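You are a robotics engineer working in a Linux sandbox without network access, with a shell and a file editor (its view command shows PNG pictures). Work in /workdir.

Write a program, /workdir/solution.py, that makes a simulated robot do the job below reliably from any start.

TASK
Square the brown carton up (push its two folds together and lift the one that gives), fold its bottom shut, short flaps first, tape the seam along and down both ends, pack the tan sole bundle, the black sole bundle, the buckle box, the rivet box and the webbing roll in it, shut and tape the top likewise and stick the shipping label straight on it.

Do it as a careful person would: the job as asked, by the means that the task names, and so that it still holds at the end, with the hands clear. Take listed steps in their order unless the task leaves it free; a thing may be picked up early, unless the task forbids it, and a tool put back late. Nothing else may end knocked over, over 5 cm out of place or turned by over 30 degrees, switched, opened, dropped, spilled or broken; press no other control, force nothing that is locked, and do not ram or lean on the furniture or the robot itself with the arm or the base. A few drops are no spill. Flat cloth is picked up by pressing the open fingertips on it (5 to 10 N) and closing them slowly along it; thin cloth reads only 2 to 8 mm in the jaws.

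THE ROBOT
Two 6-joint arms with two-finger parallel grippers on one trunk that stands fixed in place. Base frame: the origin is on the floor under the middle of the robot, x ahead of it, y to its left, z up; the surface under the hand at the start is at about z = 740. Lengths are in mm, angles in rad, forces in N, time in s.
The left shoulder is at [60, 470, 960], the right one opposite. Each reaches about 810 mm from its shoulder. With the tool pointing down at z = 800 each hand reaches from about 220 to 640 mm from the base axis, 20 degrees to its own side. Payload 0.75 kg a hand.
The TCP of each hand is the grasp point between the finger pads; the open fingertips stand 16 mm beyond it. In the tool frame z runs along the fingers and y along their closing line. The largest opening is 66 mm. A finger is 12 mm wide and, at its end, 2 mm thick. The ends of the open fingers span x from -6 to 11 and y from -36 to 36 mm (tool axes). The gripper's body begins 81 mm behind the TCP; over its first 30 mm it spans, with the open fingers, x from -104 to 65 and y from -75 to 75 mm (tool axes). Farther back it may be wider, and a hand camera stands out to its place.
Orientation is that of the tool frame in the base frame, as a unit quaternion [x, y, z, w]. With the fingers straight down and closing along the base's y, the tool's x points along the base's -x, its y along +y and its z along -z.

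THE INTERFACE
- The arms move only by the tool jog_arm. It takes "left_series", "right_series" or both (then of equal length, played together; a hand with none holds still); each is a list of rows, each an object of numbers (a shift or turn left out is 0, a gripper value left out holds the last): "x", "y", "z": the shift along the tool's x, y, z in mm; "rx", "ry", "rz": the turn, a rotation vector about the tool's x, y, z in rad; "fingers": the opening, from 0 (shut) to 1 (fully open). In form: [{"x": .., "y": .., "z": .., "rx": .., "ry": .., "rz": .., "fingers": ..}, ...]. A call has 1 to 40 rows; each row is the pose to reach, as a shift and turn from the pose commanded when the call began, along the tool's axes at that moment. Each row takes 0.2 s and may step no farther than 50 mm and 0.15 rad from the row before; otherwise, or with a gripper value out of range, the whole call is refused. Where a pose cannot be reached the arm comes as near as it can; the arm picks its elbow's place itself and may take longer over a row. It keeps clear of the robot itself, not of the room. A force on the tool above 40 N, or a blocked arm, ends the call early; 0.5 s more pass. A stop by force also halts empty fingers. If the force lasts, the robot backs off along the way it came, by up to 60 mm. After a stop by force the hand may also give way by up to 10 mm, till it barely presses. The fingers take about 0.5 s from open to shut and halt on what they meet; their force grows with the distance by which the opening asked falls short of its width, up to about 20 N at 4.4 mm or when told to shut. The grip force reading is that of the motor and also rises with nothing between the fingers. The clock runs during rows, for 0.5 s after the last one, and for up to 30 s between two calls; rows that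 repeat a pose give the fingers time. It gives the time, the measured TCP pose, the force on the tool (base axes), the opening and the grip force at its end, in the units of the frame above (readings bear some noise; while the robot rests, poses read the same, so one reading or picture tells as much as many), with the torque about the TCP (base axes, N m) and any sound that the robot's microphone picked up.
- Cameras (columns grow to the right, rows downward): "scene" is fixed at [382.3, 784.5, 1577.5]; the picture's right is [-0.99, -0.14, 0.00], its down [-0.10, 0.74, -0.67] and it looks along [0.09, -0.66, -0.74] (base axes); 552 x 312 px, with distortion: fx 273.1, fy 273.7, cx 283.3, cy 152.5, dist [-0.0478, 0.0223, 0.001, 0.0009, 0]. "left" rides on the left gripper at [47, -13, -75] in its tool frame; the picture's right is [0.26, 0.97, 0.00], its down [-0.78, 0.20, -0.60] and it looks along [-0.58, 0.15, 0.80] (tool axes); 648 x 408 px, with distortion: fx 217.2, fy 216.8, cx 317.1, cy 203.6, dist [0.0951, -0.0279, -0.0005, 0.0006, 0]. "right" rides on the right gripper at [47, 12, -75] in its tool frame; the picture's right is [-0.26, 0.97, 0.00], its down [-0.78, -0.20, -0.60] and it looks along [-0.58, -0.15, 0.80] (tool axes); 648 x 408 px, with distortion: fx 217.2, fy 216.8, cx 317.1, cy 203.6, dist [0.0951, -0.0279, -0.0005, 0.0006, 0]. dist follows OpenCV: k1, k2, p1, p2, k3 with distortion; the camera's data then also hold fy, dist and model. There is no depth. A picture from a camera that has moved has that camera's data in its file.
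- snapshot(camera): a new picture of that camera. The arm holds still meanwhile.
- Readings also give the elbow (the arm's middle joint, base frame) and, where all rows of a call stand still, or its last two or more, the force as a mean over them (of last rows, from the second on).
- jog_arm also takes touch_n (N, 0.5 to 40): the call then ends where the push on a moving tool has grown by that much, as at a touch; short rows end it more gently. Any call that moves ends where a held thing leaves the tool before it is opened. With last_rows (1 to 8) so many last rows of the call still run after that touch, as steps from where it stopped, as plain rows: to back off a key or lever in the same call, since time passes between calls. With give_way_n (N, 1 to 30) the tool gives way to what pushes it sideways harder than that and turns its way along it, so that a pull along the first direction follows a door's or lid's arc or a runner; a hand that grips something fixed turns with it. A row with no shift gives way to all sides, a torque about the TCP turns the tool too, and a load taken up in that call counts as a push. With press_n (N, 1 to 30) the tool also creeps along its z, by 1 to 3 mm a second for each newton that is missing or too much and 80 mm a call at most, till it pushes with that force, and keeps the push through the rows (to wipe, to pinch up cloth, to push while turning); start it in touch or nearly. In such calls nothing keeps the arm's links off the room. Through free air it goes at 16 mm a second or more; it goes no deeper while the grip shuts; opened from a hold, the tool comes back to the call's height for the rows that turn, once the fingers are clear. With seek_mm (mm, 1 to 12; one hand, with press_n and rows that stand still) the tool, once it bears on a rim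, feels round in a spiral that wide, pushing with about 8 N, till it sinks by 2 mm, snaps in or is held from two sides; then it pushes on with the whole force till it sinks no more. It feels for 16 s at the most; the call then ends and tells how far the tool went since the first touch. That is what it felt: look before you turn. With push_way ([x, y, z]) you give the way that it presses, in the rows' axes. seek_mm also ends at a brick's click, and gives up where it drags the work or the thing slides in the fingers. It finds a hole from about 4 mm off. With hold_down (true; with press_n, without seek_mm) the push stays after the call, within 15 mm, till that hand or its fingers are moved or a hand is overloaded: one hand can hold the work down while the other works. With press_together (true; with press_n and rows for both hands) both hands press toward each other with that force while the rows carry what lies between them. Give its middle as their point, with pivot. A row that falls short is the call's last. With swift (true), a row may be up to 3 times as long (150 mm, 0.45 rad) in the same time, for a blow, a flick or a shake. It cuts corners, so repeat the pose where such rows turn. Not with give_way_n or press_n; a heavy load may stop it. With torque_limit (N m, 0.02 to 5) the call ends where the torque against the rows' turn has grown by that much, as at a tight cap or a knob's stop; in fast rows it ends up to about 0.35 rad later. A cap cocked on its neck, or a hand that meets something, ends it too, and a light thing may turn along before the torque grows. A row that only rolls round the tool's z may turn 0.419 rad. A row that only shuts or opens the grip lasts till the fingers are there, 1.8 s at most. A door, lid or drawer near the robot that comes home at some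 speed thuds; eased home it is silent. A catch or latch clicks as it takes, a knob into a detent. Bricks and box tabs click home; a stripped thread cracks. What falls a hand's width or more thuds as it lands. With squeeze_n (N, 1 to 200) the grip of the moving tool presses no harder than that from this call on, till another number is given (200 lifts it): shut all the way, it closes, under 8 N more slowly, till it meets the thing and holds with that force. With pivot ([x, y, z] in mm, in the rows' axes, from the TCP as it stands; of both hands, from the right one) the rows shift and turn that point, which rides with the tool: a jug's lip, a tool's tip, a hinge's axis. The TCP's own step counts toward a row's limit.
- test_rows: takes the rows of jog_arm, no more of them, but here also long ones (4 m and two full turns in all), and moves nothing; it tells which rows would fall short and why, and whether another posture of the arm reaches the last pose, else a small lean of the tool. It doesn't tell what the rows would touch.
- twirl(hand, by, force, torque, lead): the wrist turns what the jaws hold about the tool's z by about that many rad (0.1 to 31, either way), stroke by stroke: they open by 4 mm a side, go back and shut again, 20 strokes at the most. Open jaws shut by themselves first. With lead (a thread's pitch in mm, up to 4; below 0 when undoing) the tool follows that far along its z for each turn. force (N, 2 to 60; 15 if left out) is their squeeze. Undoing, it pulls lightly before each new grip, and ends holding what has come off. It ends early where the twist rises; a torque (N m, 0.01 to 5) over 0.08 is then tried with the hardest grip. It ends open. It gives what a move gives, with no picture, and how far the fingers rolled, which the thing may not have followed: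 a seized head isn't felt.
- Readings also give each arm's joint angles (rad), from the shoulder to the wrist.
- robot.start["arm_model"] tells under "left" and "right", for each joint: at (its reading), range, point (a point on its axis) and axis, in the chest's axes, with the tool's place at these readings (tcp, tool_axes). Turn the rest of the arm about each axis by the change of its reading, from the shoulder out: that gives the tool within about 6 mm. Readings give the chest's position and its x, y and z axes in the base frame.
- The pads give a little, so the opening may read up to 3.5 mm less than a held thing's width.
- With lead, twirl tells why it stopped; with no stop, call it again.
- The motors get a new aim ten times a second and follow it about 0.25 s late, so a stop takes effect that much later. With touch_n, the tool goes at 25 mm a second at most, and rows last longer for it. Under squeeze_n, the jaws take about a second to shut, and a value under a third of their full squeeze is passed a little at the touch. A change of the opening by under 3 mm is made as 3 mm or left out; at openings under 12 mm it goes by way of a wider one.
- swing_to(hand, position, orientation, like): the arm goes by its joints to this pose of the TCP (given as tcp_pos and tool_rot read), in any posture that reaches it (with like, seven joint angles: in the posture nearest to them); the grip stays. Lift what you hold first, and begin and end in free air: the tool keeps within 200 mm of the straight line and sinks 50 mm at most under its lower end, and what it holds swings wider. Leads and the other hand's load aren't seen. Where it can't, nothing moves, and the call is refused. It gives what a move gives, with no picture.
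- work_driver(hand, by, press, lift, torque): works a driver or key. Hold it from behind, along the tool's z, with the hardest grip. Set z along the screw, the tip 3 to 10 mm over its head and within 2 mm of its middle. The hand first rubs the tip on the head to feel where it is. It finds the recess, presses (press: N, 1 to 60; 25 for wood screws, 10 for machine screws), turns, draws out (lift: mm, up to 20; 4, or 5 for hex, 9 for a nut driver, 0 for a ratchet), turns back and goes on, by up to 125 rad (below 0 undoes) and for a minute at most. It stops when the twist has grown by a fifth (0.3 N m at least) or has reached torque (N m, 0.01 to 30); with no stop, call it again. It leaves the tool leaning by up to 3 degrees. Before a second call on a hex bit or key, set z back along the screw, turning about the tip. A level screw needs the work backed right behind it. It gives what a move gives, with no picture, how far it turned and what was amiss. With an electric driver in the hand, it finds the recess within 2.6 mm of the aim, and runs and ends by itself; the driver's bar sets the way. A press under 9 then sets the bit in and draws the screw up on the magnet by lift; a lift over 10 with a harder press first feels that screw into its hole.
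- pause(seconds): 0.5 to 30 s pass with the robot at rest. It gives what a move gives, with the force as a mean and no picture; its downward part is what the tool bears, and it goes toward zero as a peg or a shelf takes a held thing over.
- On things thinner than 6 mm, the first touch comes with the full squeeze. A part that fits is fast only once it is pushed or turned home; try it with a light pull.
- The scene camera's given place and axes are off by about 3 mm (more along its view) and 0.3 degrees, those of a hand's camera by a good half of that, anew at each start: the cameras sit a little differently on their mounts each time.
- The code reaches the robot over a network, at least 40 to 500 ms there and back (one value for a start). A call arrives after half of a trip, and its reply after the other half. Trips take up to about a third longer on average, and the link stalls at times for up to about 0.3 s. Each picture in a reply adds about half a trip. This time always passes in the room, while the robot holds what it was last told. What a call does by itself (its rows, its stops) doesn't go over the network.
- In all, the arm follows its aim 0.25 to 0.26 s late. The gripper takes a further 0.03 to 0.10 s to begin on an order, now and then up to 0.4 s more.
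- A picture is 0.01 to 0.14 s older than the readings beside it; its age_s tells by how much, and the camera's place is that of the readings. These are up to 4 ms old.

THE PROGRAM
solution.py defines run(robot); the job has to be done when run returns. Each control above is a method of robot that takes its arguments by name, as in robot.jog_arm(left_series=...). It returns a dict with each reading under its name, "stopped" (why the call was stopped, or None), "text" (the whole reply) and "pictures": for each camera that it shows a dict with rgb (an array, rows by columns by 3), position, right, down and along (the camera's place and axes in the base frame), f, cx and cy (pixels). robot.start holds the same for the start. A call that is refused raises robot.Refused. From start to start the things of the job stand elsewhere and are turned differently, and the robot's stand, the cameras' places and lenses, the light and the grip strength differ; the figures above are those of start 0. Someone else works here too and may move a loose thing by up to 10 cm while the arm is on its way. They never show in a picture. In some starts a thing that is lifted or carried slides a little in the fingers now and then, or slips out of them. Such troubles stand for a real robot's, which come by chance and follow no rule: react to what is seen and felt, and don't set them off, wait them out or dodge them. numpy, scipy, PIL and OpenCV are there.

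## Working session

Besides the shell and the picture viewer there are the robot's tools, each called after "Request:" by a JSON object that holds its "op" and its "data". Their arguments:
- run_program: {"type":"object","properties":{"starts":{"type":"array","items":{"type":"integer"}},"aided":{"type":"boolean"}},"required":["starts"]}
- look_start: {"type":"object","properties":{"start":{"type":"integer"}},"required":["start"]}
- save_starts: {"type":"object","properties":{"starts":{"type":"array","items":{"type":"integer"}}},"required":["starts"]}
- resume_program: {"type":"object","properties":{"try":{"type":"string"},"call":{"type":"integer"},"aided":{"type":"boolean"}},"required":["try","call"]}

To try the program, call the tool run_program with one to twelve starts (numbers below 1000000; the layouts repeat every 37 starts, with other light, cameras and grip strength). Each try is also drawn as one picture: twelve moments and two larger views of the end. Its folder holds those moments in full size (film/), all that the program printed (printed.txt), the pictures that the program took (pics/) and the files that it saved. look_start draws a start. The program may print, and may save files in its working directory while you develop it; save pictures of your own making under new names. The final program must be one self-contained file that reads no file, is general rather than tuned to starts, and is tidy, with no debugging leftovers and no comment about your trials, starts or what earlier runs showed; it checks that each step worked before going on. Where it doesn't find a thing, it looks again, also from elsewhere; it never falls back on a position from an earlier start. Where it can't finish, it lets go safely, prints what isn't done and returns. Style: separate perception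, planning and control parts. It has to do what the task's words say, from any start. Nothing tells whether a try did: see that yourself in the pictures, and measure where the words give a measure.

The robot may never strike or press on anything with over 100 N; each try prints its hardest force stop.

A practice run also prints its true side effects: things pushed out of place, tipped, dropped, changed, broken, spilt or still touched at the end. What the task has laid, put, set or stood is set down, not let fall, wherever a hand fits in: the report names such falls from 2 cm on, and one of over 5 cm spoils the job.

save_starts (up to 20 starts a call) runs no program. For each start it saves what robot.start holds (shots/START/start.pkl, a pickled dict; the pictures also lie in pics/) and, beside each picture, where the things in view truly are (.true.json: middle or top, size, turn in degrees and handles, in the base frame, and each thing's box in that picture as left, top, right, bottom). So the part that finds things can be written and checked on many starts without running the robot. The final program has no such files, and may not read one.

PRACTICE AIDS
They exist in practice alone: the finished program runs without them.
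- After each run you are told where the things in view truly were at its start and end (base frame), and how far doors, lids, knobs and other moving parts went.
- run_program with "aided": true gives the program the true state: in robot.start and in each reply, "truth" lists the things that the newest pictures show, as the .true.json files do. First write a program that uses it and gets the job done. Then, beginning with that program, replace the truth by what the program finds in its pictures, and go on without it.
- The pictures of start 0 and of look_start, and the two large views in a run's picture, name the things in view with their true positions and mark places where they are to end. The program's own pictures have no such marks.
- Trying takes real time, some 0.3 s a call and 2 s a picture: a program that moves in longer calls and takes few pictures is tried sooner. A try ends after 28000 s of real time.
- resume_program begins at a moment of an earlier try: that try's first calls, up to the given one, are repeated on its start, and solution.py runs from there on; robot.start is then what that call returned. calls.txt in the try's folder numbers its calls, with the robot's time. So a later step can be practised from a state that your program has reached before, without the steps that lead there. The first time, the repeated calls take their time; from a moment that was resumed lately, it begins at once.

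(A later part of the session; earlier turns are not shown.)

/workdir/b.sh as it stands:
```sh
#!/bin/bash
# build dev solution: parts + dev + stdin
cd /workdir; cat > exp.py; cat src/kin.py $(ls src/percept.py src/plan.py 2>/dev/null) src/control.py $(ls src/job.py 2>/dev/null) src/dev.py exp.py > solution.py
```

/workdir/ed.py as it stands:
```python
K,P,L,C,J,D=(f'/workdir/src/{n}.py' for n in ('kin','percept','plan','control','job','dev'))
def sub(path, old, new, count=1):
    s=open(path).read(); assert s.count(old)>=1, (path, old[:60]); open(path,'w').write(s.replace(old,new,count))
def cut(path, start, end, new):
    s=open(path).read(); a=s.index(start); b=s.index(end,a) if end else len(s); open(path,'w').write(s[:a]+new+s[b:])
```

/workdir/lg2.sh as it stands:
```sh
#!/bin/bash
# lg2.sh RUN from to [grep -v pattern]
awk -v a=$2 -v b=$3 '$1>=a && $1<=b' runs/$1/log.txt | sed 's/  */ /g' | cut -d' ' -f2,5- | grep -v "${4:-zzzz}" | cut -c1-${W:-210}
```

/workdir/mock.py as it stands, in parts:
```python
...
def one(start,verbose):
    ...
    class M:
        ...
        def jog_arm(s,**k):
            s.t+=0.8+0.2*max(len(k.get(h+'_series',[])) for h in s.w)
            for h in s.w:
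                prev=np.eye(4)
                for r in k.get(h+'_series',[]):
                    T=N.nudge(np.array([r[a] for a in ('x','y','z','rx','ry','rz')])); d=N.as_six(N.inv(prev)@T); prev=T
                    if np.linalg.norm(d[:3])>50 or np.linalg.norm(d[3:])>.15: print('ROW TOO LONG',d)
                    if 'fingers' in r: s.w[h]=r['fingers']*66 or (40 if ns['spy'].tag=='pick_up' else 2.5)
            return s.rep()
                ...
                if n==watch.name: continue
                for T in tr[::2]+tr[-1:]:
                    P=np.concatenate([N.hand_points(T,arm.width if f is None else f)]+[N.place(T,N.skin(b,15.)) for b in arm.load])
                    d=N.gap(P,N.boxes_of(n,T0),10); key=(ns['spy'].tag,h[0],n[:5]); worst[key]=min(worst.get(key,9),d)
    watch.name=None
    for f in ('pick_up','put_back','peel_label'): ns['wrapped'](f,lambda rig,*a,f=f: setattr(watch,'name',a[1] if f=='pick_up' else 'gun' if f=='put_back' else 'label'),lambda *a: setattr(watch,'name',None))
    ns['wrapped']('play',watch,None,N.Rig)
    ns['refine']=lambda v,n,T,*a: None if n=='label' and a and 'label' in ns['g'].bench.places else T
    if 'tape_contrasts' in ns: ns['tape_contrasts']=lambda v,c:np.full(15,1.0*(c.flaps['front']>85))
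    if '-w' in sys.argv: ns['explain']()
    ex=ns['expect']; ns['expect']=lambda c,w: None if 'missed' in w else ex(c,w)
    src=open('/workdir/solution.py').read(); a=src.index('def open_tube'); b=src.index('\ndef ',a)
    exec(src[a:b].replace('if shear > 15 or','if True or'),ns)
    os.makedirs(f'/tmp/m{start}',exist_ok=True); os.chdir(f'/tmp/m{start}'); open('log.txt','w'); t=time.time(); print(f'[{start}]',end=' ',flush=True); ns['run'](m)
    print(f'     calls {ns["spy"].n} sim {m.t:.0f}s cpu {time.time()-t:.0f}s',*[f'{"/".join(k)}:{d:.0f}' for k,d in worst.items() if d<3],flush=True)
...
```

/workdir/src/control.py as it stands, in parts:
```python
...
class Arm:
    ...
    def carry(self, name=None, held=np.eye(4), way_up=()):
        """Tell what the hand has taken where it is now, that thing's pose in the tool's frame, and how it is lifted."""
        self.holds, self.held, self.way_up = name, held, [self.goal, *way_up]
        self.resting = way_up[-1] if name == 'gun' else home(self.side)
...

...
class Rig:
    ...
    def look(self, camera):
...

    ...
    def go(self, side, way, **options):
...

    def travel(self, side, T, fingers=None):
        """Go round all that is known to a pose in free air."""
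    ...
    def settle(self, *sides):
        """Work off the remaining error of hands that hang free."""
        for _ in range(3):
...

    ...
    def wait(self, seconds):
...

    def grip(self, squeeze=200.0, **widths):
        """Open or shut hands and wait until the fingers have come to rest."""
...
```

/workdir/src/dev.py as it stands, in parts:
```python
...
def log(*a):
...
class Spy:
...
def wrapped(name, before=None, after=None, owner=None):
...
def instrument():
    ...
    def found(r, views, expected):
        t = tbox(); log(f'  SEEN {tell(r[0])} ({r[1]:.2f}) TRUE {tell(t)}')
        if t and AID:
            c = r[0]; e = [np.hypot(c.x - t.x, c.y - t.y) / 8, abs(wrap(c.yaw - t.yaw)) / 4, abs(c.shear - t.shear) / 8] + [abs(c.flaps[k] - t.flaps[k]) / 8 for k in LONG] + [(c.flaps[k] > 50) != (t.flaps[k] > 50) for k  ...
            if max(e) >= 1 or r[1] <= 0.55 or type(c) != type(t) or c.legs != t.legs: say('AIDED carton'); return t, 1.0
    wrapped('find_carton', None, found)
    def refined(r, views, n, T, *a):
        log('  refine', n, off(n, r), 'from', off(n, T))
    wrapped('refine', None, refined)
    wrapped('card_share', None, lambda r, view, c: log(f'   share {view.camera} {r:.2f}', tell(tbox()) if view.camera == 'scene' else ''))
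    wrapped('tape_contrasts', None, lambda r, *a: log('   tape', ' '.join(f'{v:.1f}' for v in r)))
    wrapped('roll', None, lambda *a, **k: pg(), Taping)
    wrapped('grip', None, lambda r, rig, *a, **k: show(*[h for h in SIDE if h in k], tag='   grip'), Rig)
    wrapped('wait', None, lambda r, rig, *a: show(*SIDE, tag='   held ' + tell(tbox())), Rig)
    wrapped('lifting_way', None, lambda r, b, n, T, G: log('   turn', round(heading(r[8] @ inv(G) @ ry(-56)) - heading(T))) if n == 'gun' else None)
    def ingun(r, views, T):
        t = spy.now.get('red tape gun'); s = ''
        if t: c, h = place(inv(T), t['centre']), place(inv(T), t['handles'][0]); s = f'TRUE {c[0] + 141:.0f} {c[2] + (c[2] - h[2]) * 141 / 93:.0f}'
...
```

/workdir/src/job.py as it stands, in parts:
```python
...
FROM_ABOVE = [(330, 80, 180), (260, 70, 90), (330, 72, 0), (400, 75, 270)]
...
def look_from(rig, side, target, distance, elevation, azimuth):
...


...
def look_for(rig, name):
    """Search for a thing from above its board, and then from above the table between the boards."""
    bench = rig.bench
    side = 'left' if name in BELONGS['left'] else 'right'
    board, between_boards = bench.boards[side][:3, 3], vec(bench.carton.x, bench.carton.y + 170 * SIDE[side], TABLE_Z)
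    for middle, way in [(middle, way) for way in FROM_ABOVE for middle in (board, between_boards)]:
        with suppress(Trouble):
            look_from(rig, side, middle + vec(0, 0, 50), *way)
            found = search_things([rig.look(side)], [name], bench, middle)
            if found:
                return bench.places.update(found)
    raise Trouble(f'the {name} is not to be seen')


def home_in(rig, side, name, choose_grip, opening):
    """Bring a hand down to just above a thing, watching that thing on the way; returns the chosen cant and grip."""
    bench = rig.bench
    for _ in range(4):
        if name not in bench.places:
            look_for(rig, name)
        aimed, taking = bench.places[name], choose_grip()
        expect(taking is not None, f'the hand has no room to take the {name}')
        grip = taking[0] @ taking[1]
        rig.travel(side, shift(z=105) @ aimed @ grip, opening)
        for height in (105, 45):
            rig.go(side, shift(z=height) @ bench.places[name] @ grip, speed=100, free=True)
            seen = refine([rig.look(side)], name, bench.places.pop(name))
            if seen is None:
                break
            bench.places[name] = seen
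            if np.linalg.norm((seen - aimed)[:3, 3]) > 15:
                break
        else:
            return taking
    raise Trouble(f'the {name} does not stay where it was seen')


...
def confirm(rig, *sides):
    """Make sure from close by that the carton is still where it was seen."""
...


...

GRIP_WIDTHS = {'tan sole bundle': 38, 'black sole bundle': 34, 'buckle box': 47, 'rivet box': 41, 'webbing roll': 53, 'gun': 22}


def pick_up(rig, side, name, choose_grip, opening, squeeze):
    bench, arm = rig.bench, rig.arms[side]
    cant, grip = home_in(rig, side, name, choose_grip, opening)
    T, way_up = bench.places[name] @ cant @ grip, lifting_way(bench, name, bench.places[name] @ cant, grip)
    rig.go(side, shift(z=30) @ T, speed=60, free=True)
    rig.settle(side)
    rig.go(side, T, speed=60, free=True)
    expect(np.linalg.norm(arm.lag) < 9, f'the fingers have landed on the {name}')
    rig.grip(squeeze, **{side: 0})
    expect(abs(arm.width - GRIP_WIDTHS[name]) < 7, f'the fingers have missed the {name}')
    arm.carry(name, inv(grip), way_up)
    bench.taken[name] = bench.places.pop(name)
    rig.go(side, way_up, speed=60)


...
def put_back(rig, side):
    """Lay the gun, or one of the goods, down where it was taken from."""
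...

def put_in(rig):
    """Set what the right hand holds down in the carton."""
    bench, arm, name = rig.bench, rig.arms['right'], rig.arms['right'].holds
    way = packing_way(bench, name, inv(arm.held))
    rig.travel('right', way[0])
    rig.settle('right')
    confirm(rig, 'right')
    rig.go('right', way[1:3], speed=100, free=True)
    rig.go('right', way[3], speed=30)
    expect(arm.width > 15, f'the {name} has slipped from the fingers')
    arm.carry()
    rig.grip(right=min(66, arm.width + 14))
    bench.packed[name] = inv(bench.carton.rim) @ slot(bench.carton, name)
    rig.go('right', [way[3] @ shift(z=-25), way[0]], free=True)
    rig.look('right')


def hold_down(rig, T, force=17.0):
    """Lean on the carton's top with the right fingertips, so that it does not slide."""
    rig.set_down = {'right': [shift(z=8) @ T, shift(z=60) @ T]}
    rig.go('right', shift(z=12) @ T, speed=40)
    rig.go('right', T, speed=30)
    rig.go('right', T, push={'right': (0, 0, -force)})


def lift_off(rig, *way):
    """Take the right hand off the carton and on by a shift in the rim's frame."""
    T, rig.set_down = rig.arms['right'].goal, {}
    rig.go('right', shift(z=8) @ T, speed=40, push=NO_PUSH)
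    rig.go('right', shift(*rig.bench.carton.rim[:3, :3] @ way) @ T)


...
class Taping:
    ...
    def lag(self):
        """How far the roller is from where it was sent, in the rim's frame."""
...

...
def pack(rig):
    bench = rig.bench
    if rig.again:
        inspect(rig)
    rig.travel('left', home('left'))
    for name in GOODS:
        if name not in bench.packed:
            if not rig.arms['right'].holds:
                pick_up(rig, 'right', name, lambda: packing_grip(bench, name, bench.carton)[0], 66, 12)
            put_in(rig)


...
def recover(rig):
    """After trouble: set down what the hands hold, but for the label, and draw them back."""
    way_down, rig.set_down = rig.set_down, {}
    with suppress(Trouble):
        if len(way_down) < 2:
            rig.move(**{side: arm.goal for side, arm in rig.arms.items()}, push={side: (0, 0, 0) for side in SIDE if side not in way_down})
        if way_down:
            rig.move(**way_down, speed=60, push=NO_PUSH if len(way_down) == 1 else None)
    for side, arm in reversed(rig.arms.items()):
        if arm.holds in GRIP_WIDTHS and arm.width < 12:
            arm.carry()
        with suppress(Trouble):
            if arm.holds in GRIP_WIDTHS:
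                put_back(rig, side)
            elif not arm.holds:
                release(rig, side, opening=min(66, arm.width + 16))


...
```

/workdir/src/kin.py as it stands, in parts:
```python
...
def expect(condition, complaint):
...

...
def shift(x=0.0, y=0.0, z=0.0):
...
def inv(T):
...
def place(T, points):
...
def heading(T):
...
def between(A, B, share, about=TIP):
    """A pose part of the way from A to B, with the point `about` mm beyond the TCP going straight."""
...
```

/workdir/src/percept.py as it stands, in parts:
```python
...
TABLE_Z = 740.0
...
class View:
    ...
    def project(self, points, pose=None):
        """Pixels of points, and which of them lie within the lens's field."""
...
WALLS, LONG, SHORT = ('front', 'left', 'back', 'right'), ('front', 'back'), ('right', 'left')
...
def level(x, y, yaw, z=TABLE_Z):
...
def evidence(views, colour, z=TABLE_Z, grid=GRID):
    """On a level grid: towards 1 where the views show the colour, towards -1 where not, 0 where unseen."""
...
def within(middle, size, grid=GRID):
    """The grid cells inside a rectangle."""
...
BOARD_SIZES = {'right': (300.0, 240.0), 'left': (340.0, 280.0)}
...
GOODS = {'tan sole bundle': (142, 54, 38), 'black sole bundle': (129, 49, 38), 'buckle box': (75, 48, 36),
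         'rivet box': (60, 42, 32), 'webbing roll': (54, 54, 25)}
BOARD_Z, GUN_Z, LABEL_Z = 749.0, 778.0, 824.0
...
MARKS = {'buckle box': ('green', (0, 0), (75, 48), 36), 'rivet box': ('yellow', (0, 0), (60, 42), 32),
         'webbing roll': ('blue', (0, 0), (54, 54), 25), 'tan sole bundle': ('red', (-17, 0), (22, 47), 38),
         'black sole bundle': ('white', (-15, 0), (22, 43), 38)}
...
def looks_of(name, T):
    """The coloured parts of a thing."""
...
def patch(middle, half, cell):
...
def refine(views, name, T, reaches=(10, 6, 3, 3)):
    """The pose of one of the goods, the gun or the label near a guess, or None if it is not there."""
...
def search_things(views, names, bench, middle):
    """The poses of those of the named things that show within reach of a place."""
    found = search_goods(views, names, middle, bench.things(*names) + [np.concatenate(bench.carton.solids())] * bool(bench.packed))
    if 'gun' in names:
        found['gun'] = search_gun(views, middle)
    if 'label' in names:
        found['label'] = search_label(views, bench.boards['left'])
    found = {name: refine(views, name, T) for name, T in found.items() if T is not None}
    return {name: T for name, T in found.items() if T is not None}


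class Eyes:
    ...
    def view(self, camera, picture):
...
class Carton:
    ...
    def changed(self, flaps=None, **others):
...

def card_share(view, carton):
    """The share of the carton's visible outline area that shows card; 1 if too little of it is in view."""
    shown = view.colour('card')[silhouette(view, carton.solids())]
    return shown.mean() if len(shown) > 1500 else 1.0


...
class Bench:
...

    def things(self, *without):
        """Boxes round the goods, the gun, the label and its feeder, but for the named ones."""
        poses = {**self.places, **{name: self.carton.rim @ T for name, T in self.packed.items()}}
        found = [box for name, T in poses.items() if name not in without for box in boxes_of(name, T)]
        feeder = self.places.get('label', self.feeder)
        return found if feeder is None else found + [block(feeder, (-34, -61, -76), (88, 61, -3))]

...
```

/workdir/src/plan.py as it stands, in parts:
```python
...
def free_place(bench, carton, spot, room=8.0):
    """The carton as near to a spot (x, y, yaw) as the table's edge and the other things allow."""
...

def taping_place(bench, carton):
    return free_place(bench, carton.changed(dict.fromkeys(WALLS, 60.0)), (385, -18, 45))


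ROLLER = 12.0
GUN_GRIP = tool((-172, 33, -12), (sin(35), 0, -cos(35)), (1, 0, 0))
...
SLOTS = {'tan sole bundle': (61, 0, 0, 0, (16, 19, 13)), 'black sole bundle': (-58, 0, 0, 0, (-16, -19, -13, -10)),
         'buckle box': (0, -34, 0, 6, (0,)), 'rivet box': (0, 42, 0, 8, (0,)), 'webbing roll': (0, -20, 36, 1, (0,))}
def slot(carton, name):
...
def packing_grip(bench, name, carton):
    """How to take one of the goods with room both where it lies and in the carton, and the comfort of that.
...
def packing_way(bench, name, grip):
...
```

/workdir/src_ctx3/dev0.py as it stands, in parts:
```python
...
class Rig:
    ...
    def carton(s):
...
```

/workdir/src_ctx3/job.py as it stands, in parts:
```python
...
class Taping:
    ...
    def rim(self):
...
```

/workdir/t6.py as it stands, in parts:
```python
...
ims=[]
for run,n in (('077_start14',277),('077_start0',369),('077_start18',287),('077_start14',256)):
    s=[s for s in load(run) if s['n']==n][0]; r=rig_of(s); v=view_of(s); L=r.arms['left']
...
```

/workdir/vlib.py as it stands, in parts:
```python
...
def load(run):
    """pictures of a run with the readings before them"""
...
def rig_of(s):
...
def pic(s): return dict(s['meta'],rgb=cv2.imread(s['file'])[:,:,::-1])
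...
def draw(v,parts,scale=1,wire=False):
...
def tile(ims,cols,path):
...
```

```bash
cd /workdir && W=150 ./lg2.sh 080_start6 34 150 share; python3 tr.py 080_start6 46 60 | cut -c1-150
```

```text
34 == 1 squaring the carton up
34 > shift_flat T 378,102 h12.0 sh2 
34 chose {'left': ('left', -90, 25, -20), 'right': ('right', -90, 25, 0)}
58 done T 377,106 h12.0 sh2 
63 SEEN T 377,100 h12.1 sh2 (0.78) TRUE T 377,106 h11.9 sh2 
63 > shift_flat T 455,99 h0.0 sh2 
63 chose {'left': ('left', 0, 0, 0), 'right': ('right', 0, 0, 0)}
85 done T 454,104 h-0.4 sh2 
90 SEEN T 454,102 h-0.7 sh2 (0.78) TRUE T 454,103 h-0.5 sh2 
90 > open_tube
112 lean 0
119 held T 457,-25 h-0.4 sh135 l tip[ 328 381 1051] lag[-2 1 1] F[ 2 -1 1] w66 r tip[441 5 876] lag[-2 3 -1] F[-4 -6 11] w66
125 done T 462,-23 h-1.8 sh57 
130 SEEN T 462,-26 h-2.3 sh57 (0.82) TRUE T 462,-23 h-1.9 sh57 
130 > stand_carton L 380,-45 h88.0 sh80 f0 l0 b0 r0
130 grip left [ 0. 0.6 -0.8] [ 0. -54. 57.] [ 0. -0.8 -0.6] ease 0.54
138 grip l tip[365 -66 884] lag[-1 -1 -1] F[0 3 2] w3
142 grip l tip[465 -17 973] lag[ 3 0 10] F[ 1 -1 0] w30
143 done L 383,-39 h88.4 sh79 f0 l0 b0 r0
149 SEEN L 382,-44 h87.4 sh80 f1 l-4 b-0 r-1 (0.81) TRUE L 383,-39 h88.4 sh79 f0 l0 b0 r0
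149 finished
149 end
46 l[485 127 752][2 1 0]F[0 8 2]w66 r[417 -57 748][2 -1 -1]F[-4 -8 1]w66 T 353,76 h69.1 sh2 
47 l[484 126 796][0 0 -4]F[3 6 -3]w66 r[416 -56 790][0 -1 -6]F[-1 -3 -3]w66 T 356,74 h69.0 sh6  tilt8 up16
48 l[488 105 800][-1 1 -1]F[-1 8 1]w66 r[398 -68 791][-1 0 -6]F[3 0 -3]w66 T 355,69 h62.2 sh6  tilt8 up18
49 l[494 85 801][0 0 1]F[-1 8 1]w66 r[383 -76 791][-1 -1 -6]F[1 1 -2]w66 T 357,66 h55.1 sh6  tilt9 up19
50 l[497 64 801][0 0 1]F[-1 7 1]w66 r[367 -81 792][-1 0 -5]F[0 1 -2]w66 T 359,63 h47.7 sh6  tilt9 up18
51 l[500 47 801][0 0 1]F[0 8 0]w66 r[353 -80 792][0 0 -5]F[-1 1 -3]w66 T 362,63 h40.9 sh6  tilt9 up19
52 l[500 33 801][0 0 1]F[-1 8 0]w66 r[338 -76 791][-1 -1 -5]F[-1 2 -2]w66 T 365,65 h33.8 sh6  tilt9 up19
53 l[501 24 802][1 1 1]F[-1 8 0]w66 r[327 -64 795][0 1 -2]F[-8 -7 2]w66 T 370,72 h26.6 sh6  tilt10 up19
54 l[499 19 802][1 2 2]F[-2 8 0]w66 r[315 -49 795][0 0 -2]F[-8 -6 0]w66 T 374,81 h19.8 sh6  tilt10 up20
55 l[495 21 803][0 -1 2]F[1 4 0]w66 r[303 -20 796][-2 1 -1]F[-8 -6 0]w66 T 379,101 h12.0 sh6  tilt10 up20
56 l[494 23 752][-1 2 0]F[-2 7 2]w66 r[303 -19 749][-2 2 0]F[-5 -2 3]w66 T 376,107 h12.3 sh2 
57 l[501 22 754][-2 -1 2]F[-7 6 2]w66 r[298 -23 747][0 0 -2]F[2 4 -1]w66 T 377,106 h12.0 sh2 
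58 l[501 25 788][-3 1 -5]F[0 0 -2]w66 r[297 -23 786][0 0 -3]F[1 0 -3]w66 T 377,106 h12.0 sh2 
59 l[435 253 900][3 0 0]F[3 -1 -3]w66 r[297 -22 787][0 1 -2]F[0 1 -3]w66 T 377,106 h12.0 sh2 
60 l[434 253 901][3 0 0]F[2 0 -1]w66 r[327 -209 881][-1 0 -2]F[3 1 -3]w66 T 377,106 h11.9 sh2 
```

```bash
cd /workdir; cat > t9.py <<'E'
from vlib import *
ims=[]
for run in ('077_start14','077_start18'):
  S=[s for s in load(run) if s['tag']=='put_in' and s['cam']=='right']
  seen=set()
  for s in S:
    r=rig_of(s); b=r.bench
    if r.arms['right'].holds or not b.packed or len(b.packed) in seen: continue
    seen.add(len(b.packed)); v=r.eyes.view('right',pic(s)); name=list(b.packed)[-1]
    parts=[p for n,T in b.packed.items() for p in looks_of(n,b.carton.rim@T)]
    im=draw(v,parts); c=v.project(b.carton.rim[None,:3,3]-(0,0,60))[0][0].astype(int)
    im=np.pad(im,((200,200),(200,200),(0,0)))[c[1]+90:c[1]+310,c[0]+80:c[0]+320]; ims.append(im)
    out=[]
    for n in GOODS:
        colour,_,size,h=MARKS[n]; z=TABLE_Z+7+h+SLOTS[n][2]
        grid=place(level(b.carton.x,b.carton.y,b.carton.yaw),np.pad(patch((0,0),104,3.0)*(1,0.72),((0,0),(0,0),(0,1))))[...,:2]
        out.append(round(float((evidence([v],colour,z,grid)>0.2).sum()*9*.72/np.prod(size)),2))
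    print(run,s['n'],name,out)
tile(ims,5,'v/a.png')
E
python3 t9.py
```

```text
077_start14 401 tan sole bundle [1.08, 0.0, 0.0, 0.0, 0.0]
077_start14 424 black sole bundle [0.05, 0.79, 0.0, 0.0, 0.0]
077_start14 443 buckle box [0.0, 1.75, 0.35, 0.01, 0.0]
077_start14 462 rivet box [1.14, 2.86, 0.39, 0.66, 0.0]
077_start14 484 webbing roll [0.0, 0.0, 0.11, 0.01, 0.49]
077_start18 460 tan sole bundle [1.02, 0.0, 0.0, 0.01, 0.0]
077_start18 481 black sole bundle [0.02, 0.57, 0.0, 0.01, 0.0]
077_start18 506 buckle box [0.0, 1.34, 0.24, 0.05, 0.0]
077_start18 528 rivet box [1.05, 2.93, 0.41, 0.76, 0.0]
077_start18 548 webbing roll [0.02, 0.49, 0.15, 0.04, 0.7]
```

View /workdir/v/a.png

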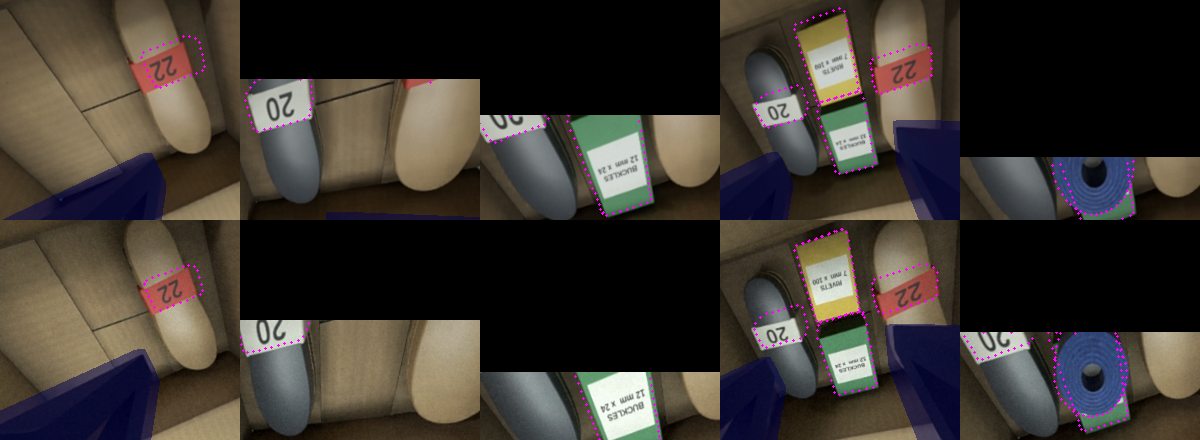

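```bash
cd /workdir && cat > e1.py <<'E'
from ed import *
sub(P, '''def card_share(''', '''def lies_in(view, carton, name):
    """Whether the colour of one of the goods shows inside the open carton."""
    colour, _, size, height = MARKS[name]
    inside = np.dstack(np.meshgrid(np.arange(-104, 105, 3.0), np.arange(-75, 76, 3.0), 0, indexing='ij'))
    votes = evidence([view], colour, TABLE_Z + 20 + height, place(carton.rim, inside)[..., :2])
    return 9 * np.sum(votes > 0.2) > 0.12 * np.prod(size)


def card_share(''')
sub(P, """    found = {name: refine(views, name, T) for name, T in found.items() if T is not None}""",
       """    found = {name: refine(views, name, bench.grounded(name, T)) for name, T in found.items() if T is not None}""")
sub(P, '''    def things(self, *without):''', '''    def grounded(self, name, T):
        """The pose of one of the goods at the height of what it lies on."""
        if name not in GOODS:
            return T
        on_board = within(np.r_[self.boards['right'][:2, 3], heading(self.boards['right'])], BOARD_SIZES['right'], T[:2, 3])
        return level(*T[:2, 3], heading(T), BOARD_Z if on_board else TABLE_Z)

    def things(self, *without):''')
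cut(J, "def put_in(", "def hold_down(", '''def put_in(rig):
    """Lower what the right hand holds into the carton until it bears on something, and let it go."""
    bench, arm, name = rig.bench, rig.arms['right'], rig.arms['right'].holds
    above, *way, put = packing_way(bench, name, inv(arm.held))
    rig.travel('right', above)
    rig.settle('right')
    confirm(rig, 'right')
    rig.go('right', way[0], speed=100, free=True)
    for T in (between(*way, 0.5), way[1], put):
        rig.go('right', T, speed=40)
        if arm.lag[2] > 8:
            break
    expect(arm.width > 15, f'the {name} has slipped from the fingers')
    arm.carry()
    rig.grip(right=min(66, arm.width + 14))
    rig.go('right', [T @ shift(z=-25), above], free=True)


def is_packed(rig, name):
    """Look into the carton for one of the goods, and note it if it is there."""
    bench = rig.bench
    for way in (None, *FROM_ABOVE[:2]):
        if way:
            look_from(rig, 'right', bench.carton.rim[:3, 3], *way)
        if lies_in(rig.look('right'), bench.carton, name):
            bench.packed[name] = inv(bench.carton.rim) @ slot(bench.carton, name)
            return True
    return False


''')
sub(J, """        if name not in bench.packed:
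            if not rig.arms['right'].holds:
                pick_up(rig, 'right', name, lambda: packing_grip(bench, name, bench.carton)[0], 66, 12)
            put_in(rig)
""", """        in_hand = rig.arms['right'].holds == name
        if name in bench.packed or not in_hand and name in bench.taken and name not in bench.places and is_packed(rig, name):
            continue
        if not in_hand:
            pick_up(rig, 'right', name, lambda: packing_grip(bench, name, bench.carton)[0], 66, 12)
        put_in(rig)
        expect(is_packed(rig, name), f'the {name} is not to be seen in the carton')
""")
sub(J, """GRIP_WIDTHS = {'tan sole bundle': 38, 'black sole bundle': 34, 'buckle box': 47, 'rivet box': 41, 'webbing roll': 53, 'gun': 22}


""", "")
sub(J, "    expect(abs(arm.width - GRIP_WIDTHS[name]) < 7, f'the fingers have missed the {name}')", "    expect(17 < arm.width < (27 if name == 'gun' else 62), f'the fingers have missed the {name}')")
sub(J, """        if arm.holds in GRIP_WIDTHS and arm.width < 12:
            arm.carry()
        with suppress(Trouble):
            if arm.holds in GRIP_WIDTHS:
                put_back(rig, side)
            elif not arm.holds:
""", """        with suppress(Trouble):
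            if arm.holds not in (None, 'label'):
                rig.wait(1.5)
                if arm.width > 12:
                    put_back(rig, side)
                    continue
                arm.carry()
            if not arm.holds:
""")
sub(J, "            bench.places[name] = seen\n", "            bench.places[name] = bench.grounded(name, seen)\n")
sub(D, "    wrapped('card_share'", "    wrapped('lies_in', None, lambda r, v, c, n: log('   in', n, r, (spy.truth[n]['centre'], spy.truth[n]['tilt']) if n in spy.truth else ''))\n    wrapped('card_share'")
E
python3 e1.py; sed -i "s/    if 'tape_contrasts' in ns:/    ns['lies_in']=lambda *a:True; ns['gun_in_hand']=lambda v,T:T\n    if 'tape_contrasts' in ns:/; s/(40 if ns\['spy'\].tag=='pick_up' else 2.5)/((40 if h=='right' else 22) if ns['spy'].tag=='pick_up' else 2.5)/" mock.py; ./b.sh <<'E' && FLAGS=-n ./mockall.sh 5 22 28 25 19 30 9 16 14 18
AID=False
E
```

```text
[5] 491 finished| calls 493 sim 1170s cpu 29s open_tube/r/tan s:2|

[22] 518 finished| calls 520 sim 1219s cpu 28s open_tube/l/gun:3|

[28] 517 finished| calls 519 sim 1220s cpu 33s shift_flat/r/tan s:-1 open_tube/l/gun:-2 open_tube/r/tan s:-3|

[25] 478 finished| calls 480 sim 1144s cpu 27s open_tube/l/gun:-0|

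[19] 490 finished| calls 492 sim 1169s cpu 32s shift_flat/r/tan s:1 open_tube/l/gun:-2 pick_up/l/label:0 flip/l/gun:2|

[30] 142 Trouble: the left hand has no room to raise the gun|147 GAVE UP taping the bottom| calls 149 sim 340s cpu 9s open_tube/l/gun:1|

[9] 481 finished| calls 483 sim 1159s cpu 31s shift_flat/l/gun:-2 shift_flat/r/tan s:1 open_tube/l/gun:-0 open_tube/r/tan s:2|

[16] 517 finished| calls 519 sim 1214s cpu 29s|

[14] 493 finished| calls 495 sim 1189s cpu 44s open_tube/l/gun:-1|

[18] 480 finished| calls 482 sim 1161s cpu 38s|
```

```bash
cd /workdir && cat > e1.py <<'E'
from ed import *
sub(L, """def taping_place(bench, carton):
    return free_place(bench, carton.changed(dict.fromkeys(WALLS, 60.0)), (385, -18, 45))
""", """def taping_place(bench, carton):
    \"\"\"A place where the left hand can take the gun along the whole seam, and has room to take it up beside the carton.\"\"\"
    beside = bench.boards['left'][1, 3] - 325
    return free_place(bench, carton.changed(dict.fromkeys(WALLS, 60.0)), (385, np.clip(beside, -40, -18), 45))
""")
E
python3 e1.py; ./b.sh <<'E' && FLAGS=-n ./mockall.sh 30 31 32 35 19 34
AID=False
E
```

```text
[30] 492 finished| calls 494 sim 1176s cpu 32s open_tube/l/gun:1|

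[31] 494 finished| calls 496 sim 1180s cpu 31s open_tube/l/gun:2 flip/l/gun:2|

[32] 495 finished| calls 497 sim 1174s cpu 28s|

[35] 490 finished| calls 492 sim 1166s cpu 29s shift_flat/l/gun:3 shift_flat/r/tan s:3 open_tube/l/gun:2 open_tube/r/tan s:-3|

[19] 490 finished| calls 492 sim 1167s cpu 32s shift_flat/r/tan s:1 open_tube/l/gun:-2 flip/l/gun:2|

[34] 494 finished| calls 496 sim 1173s cpu 31s shift_flat/r/tan s:-1 open_tube/l/gun:0 open_tube/r/tan s:-3|
```

```bash
cd /workdir; cp solution.py /tmp/sol_081.py
```

```text
(no output)
```

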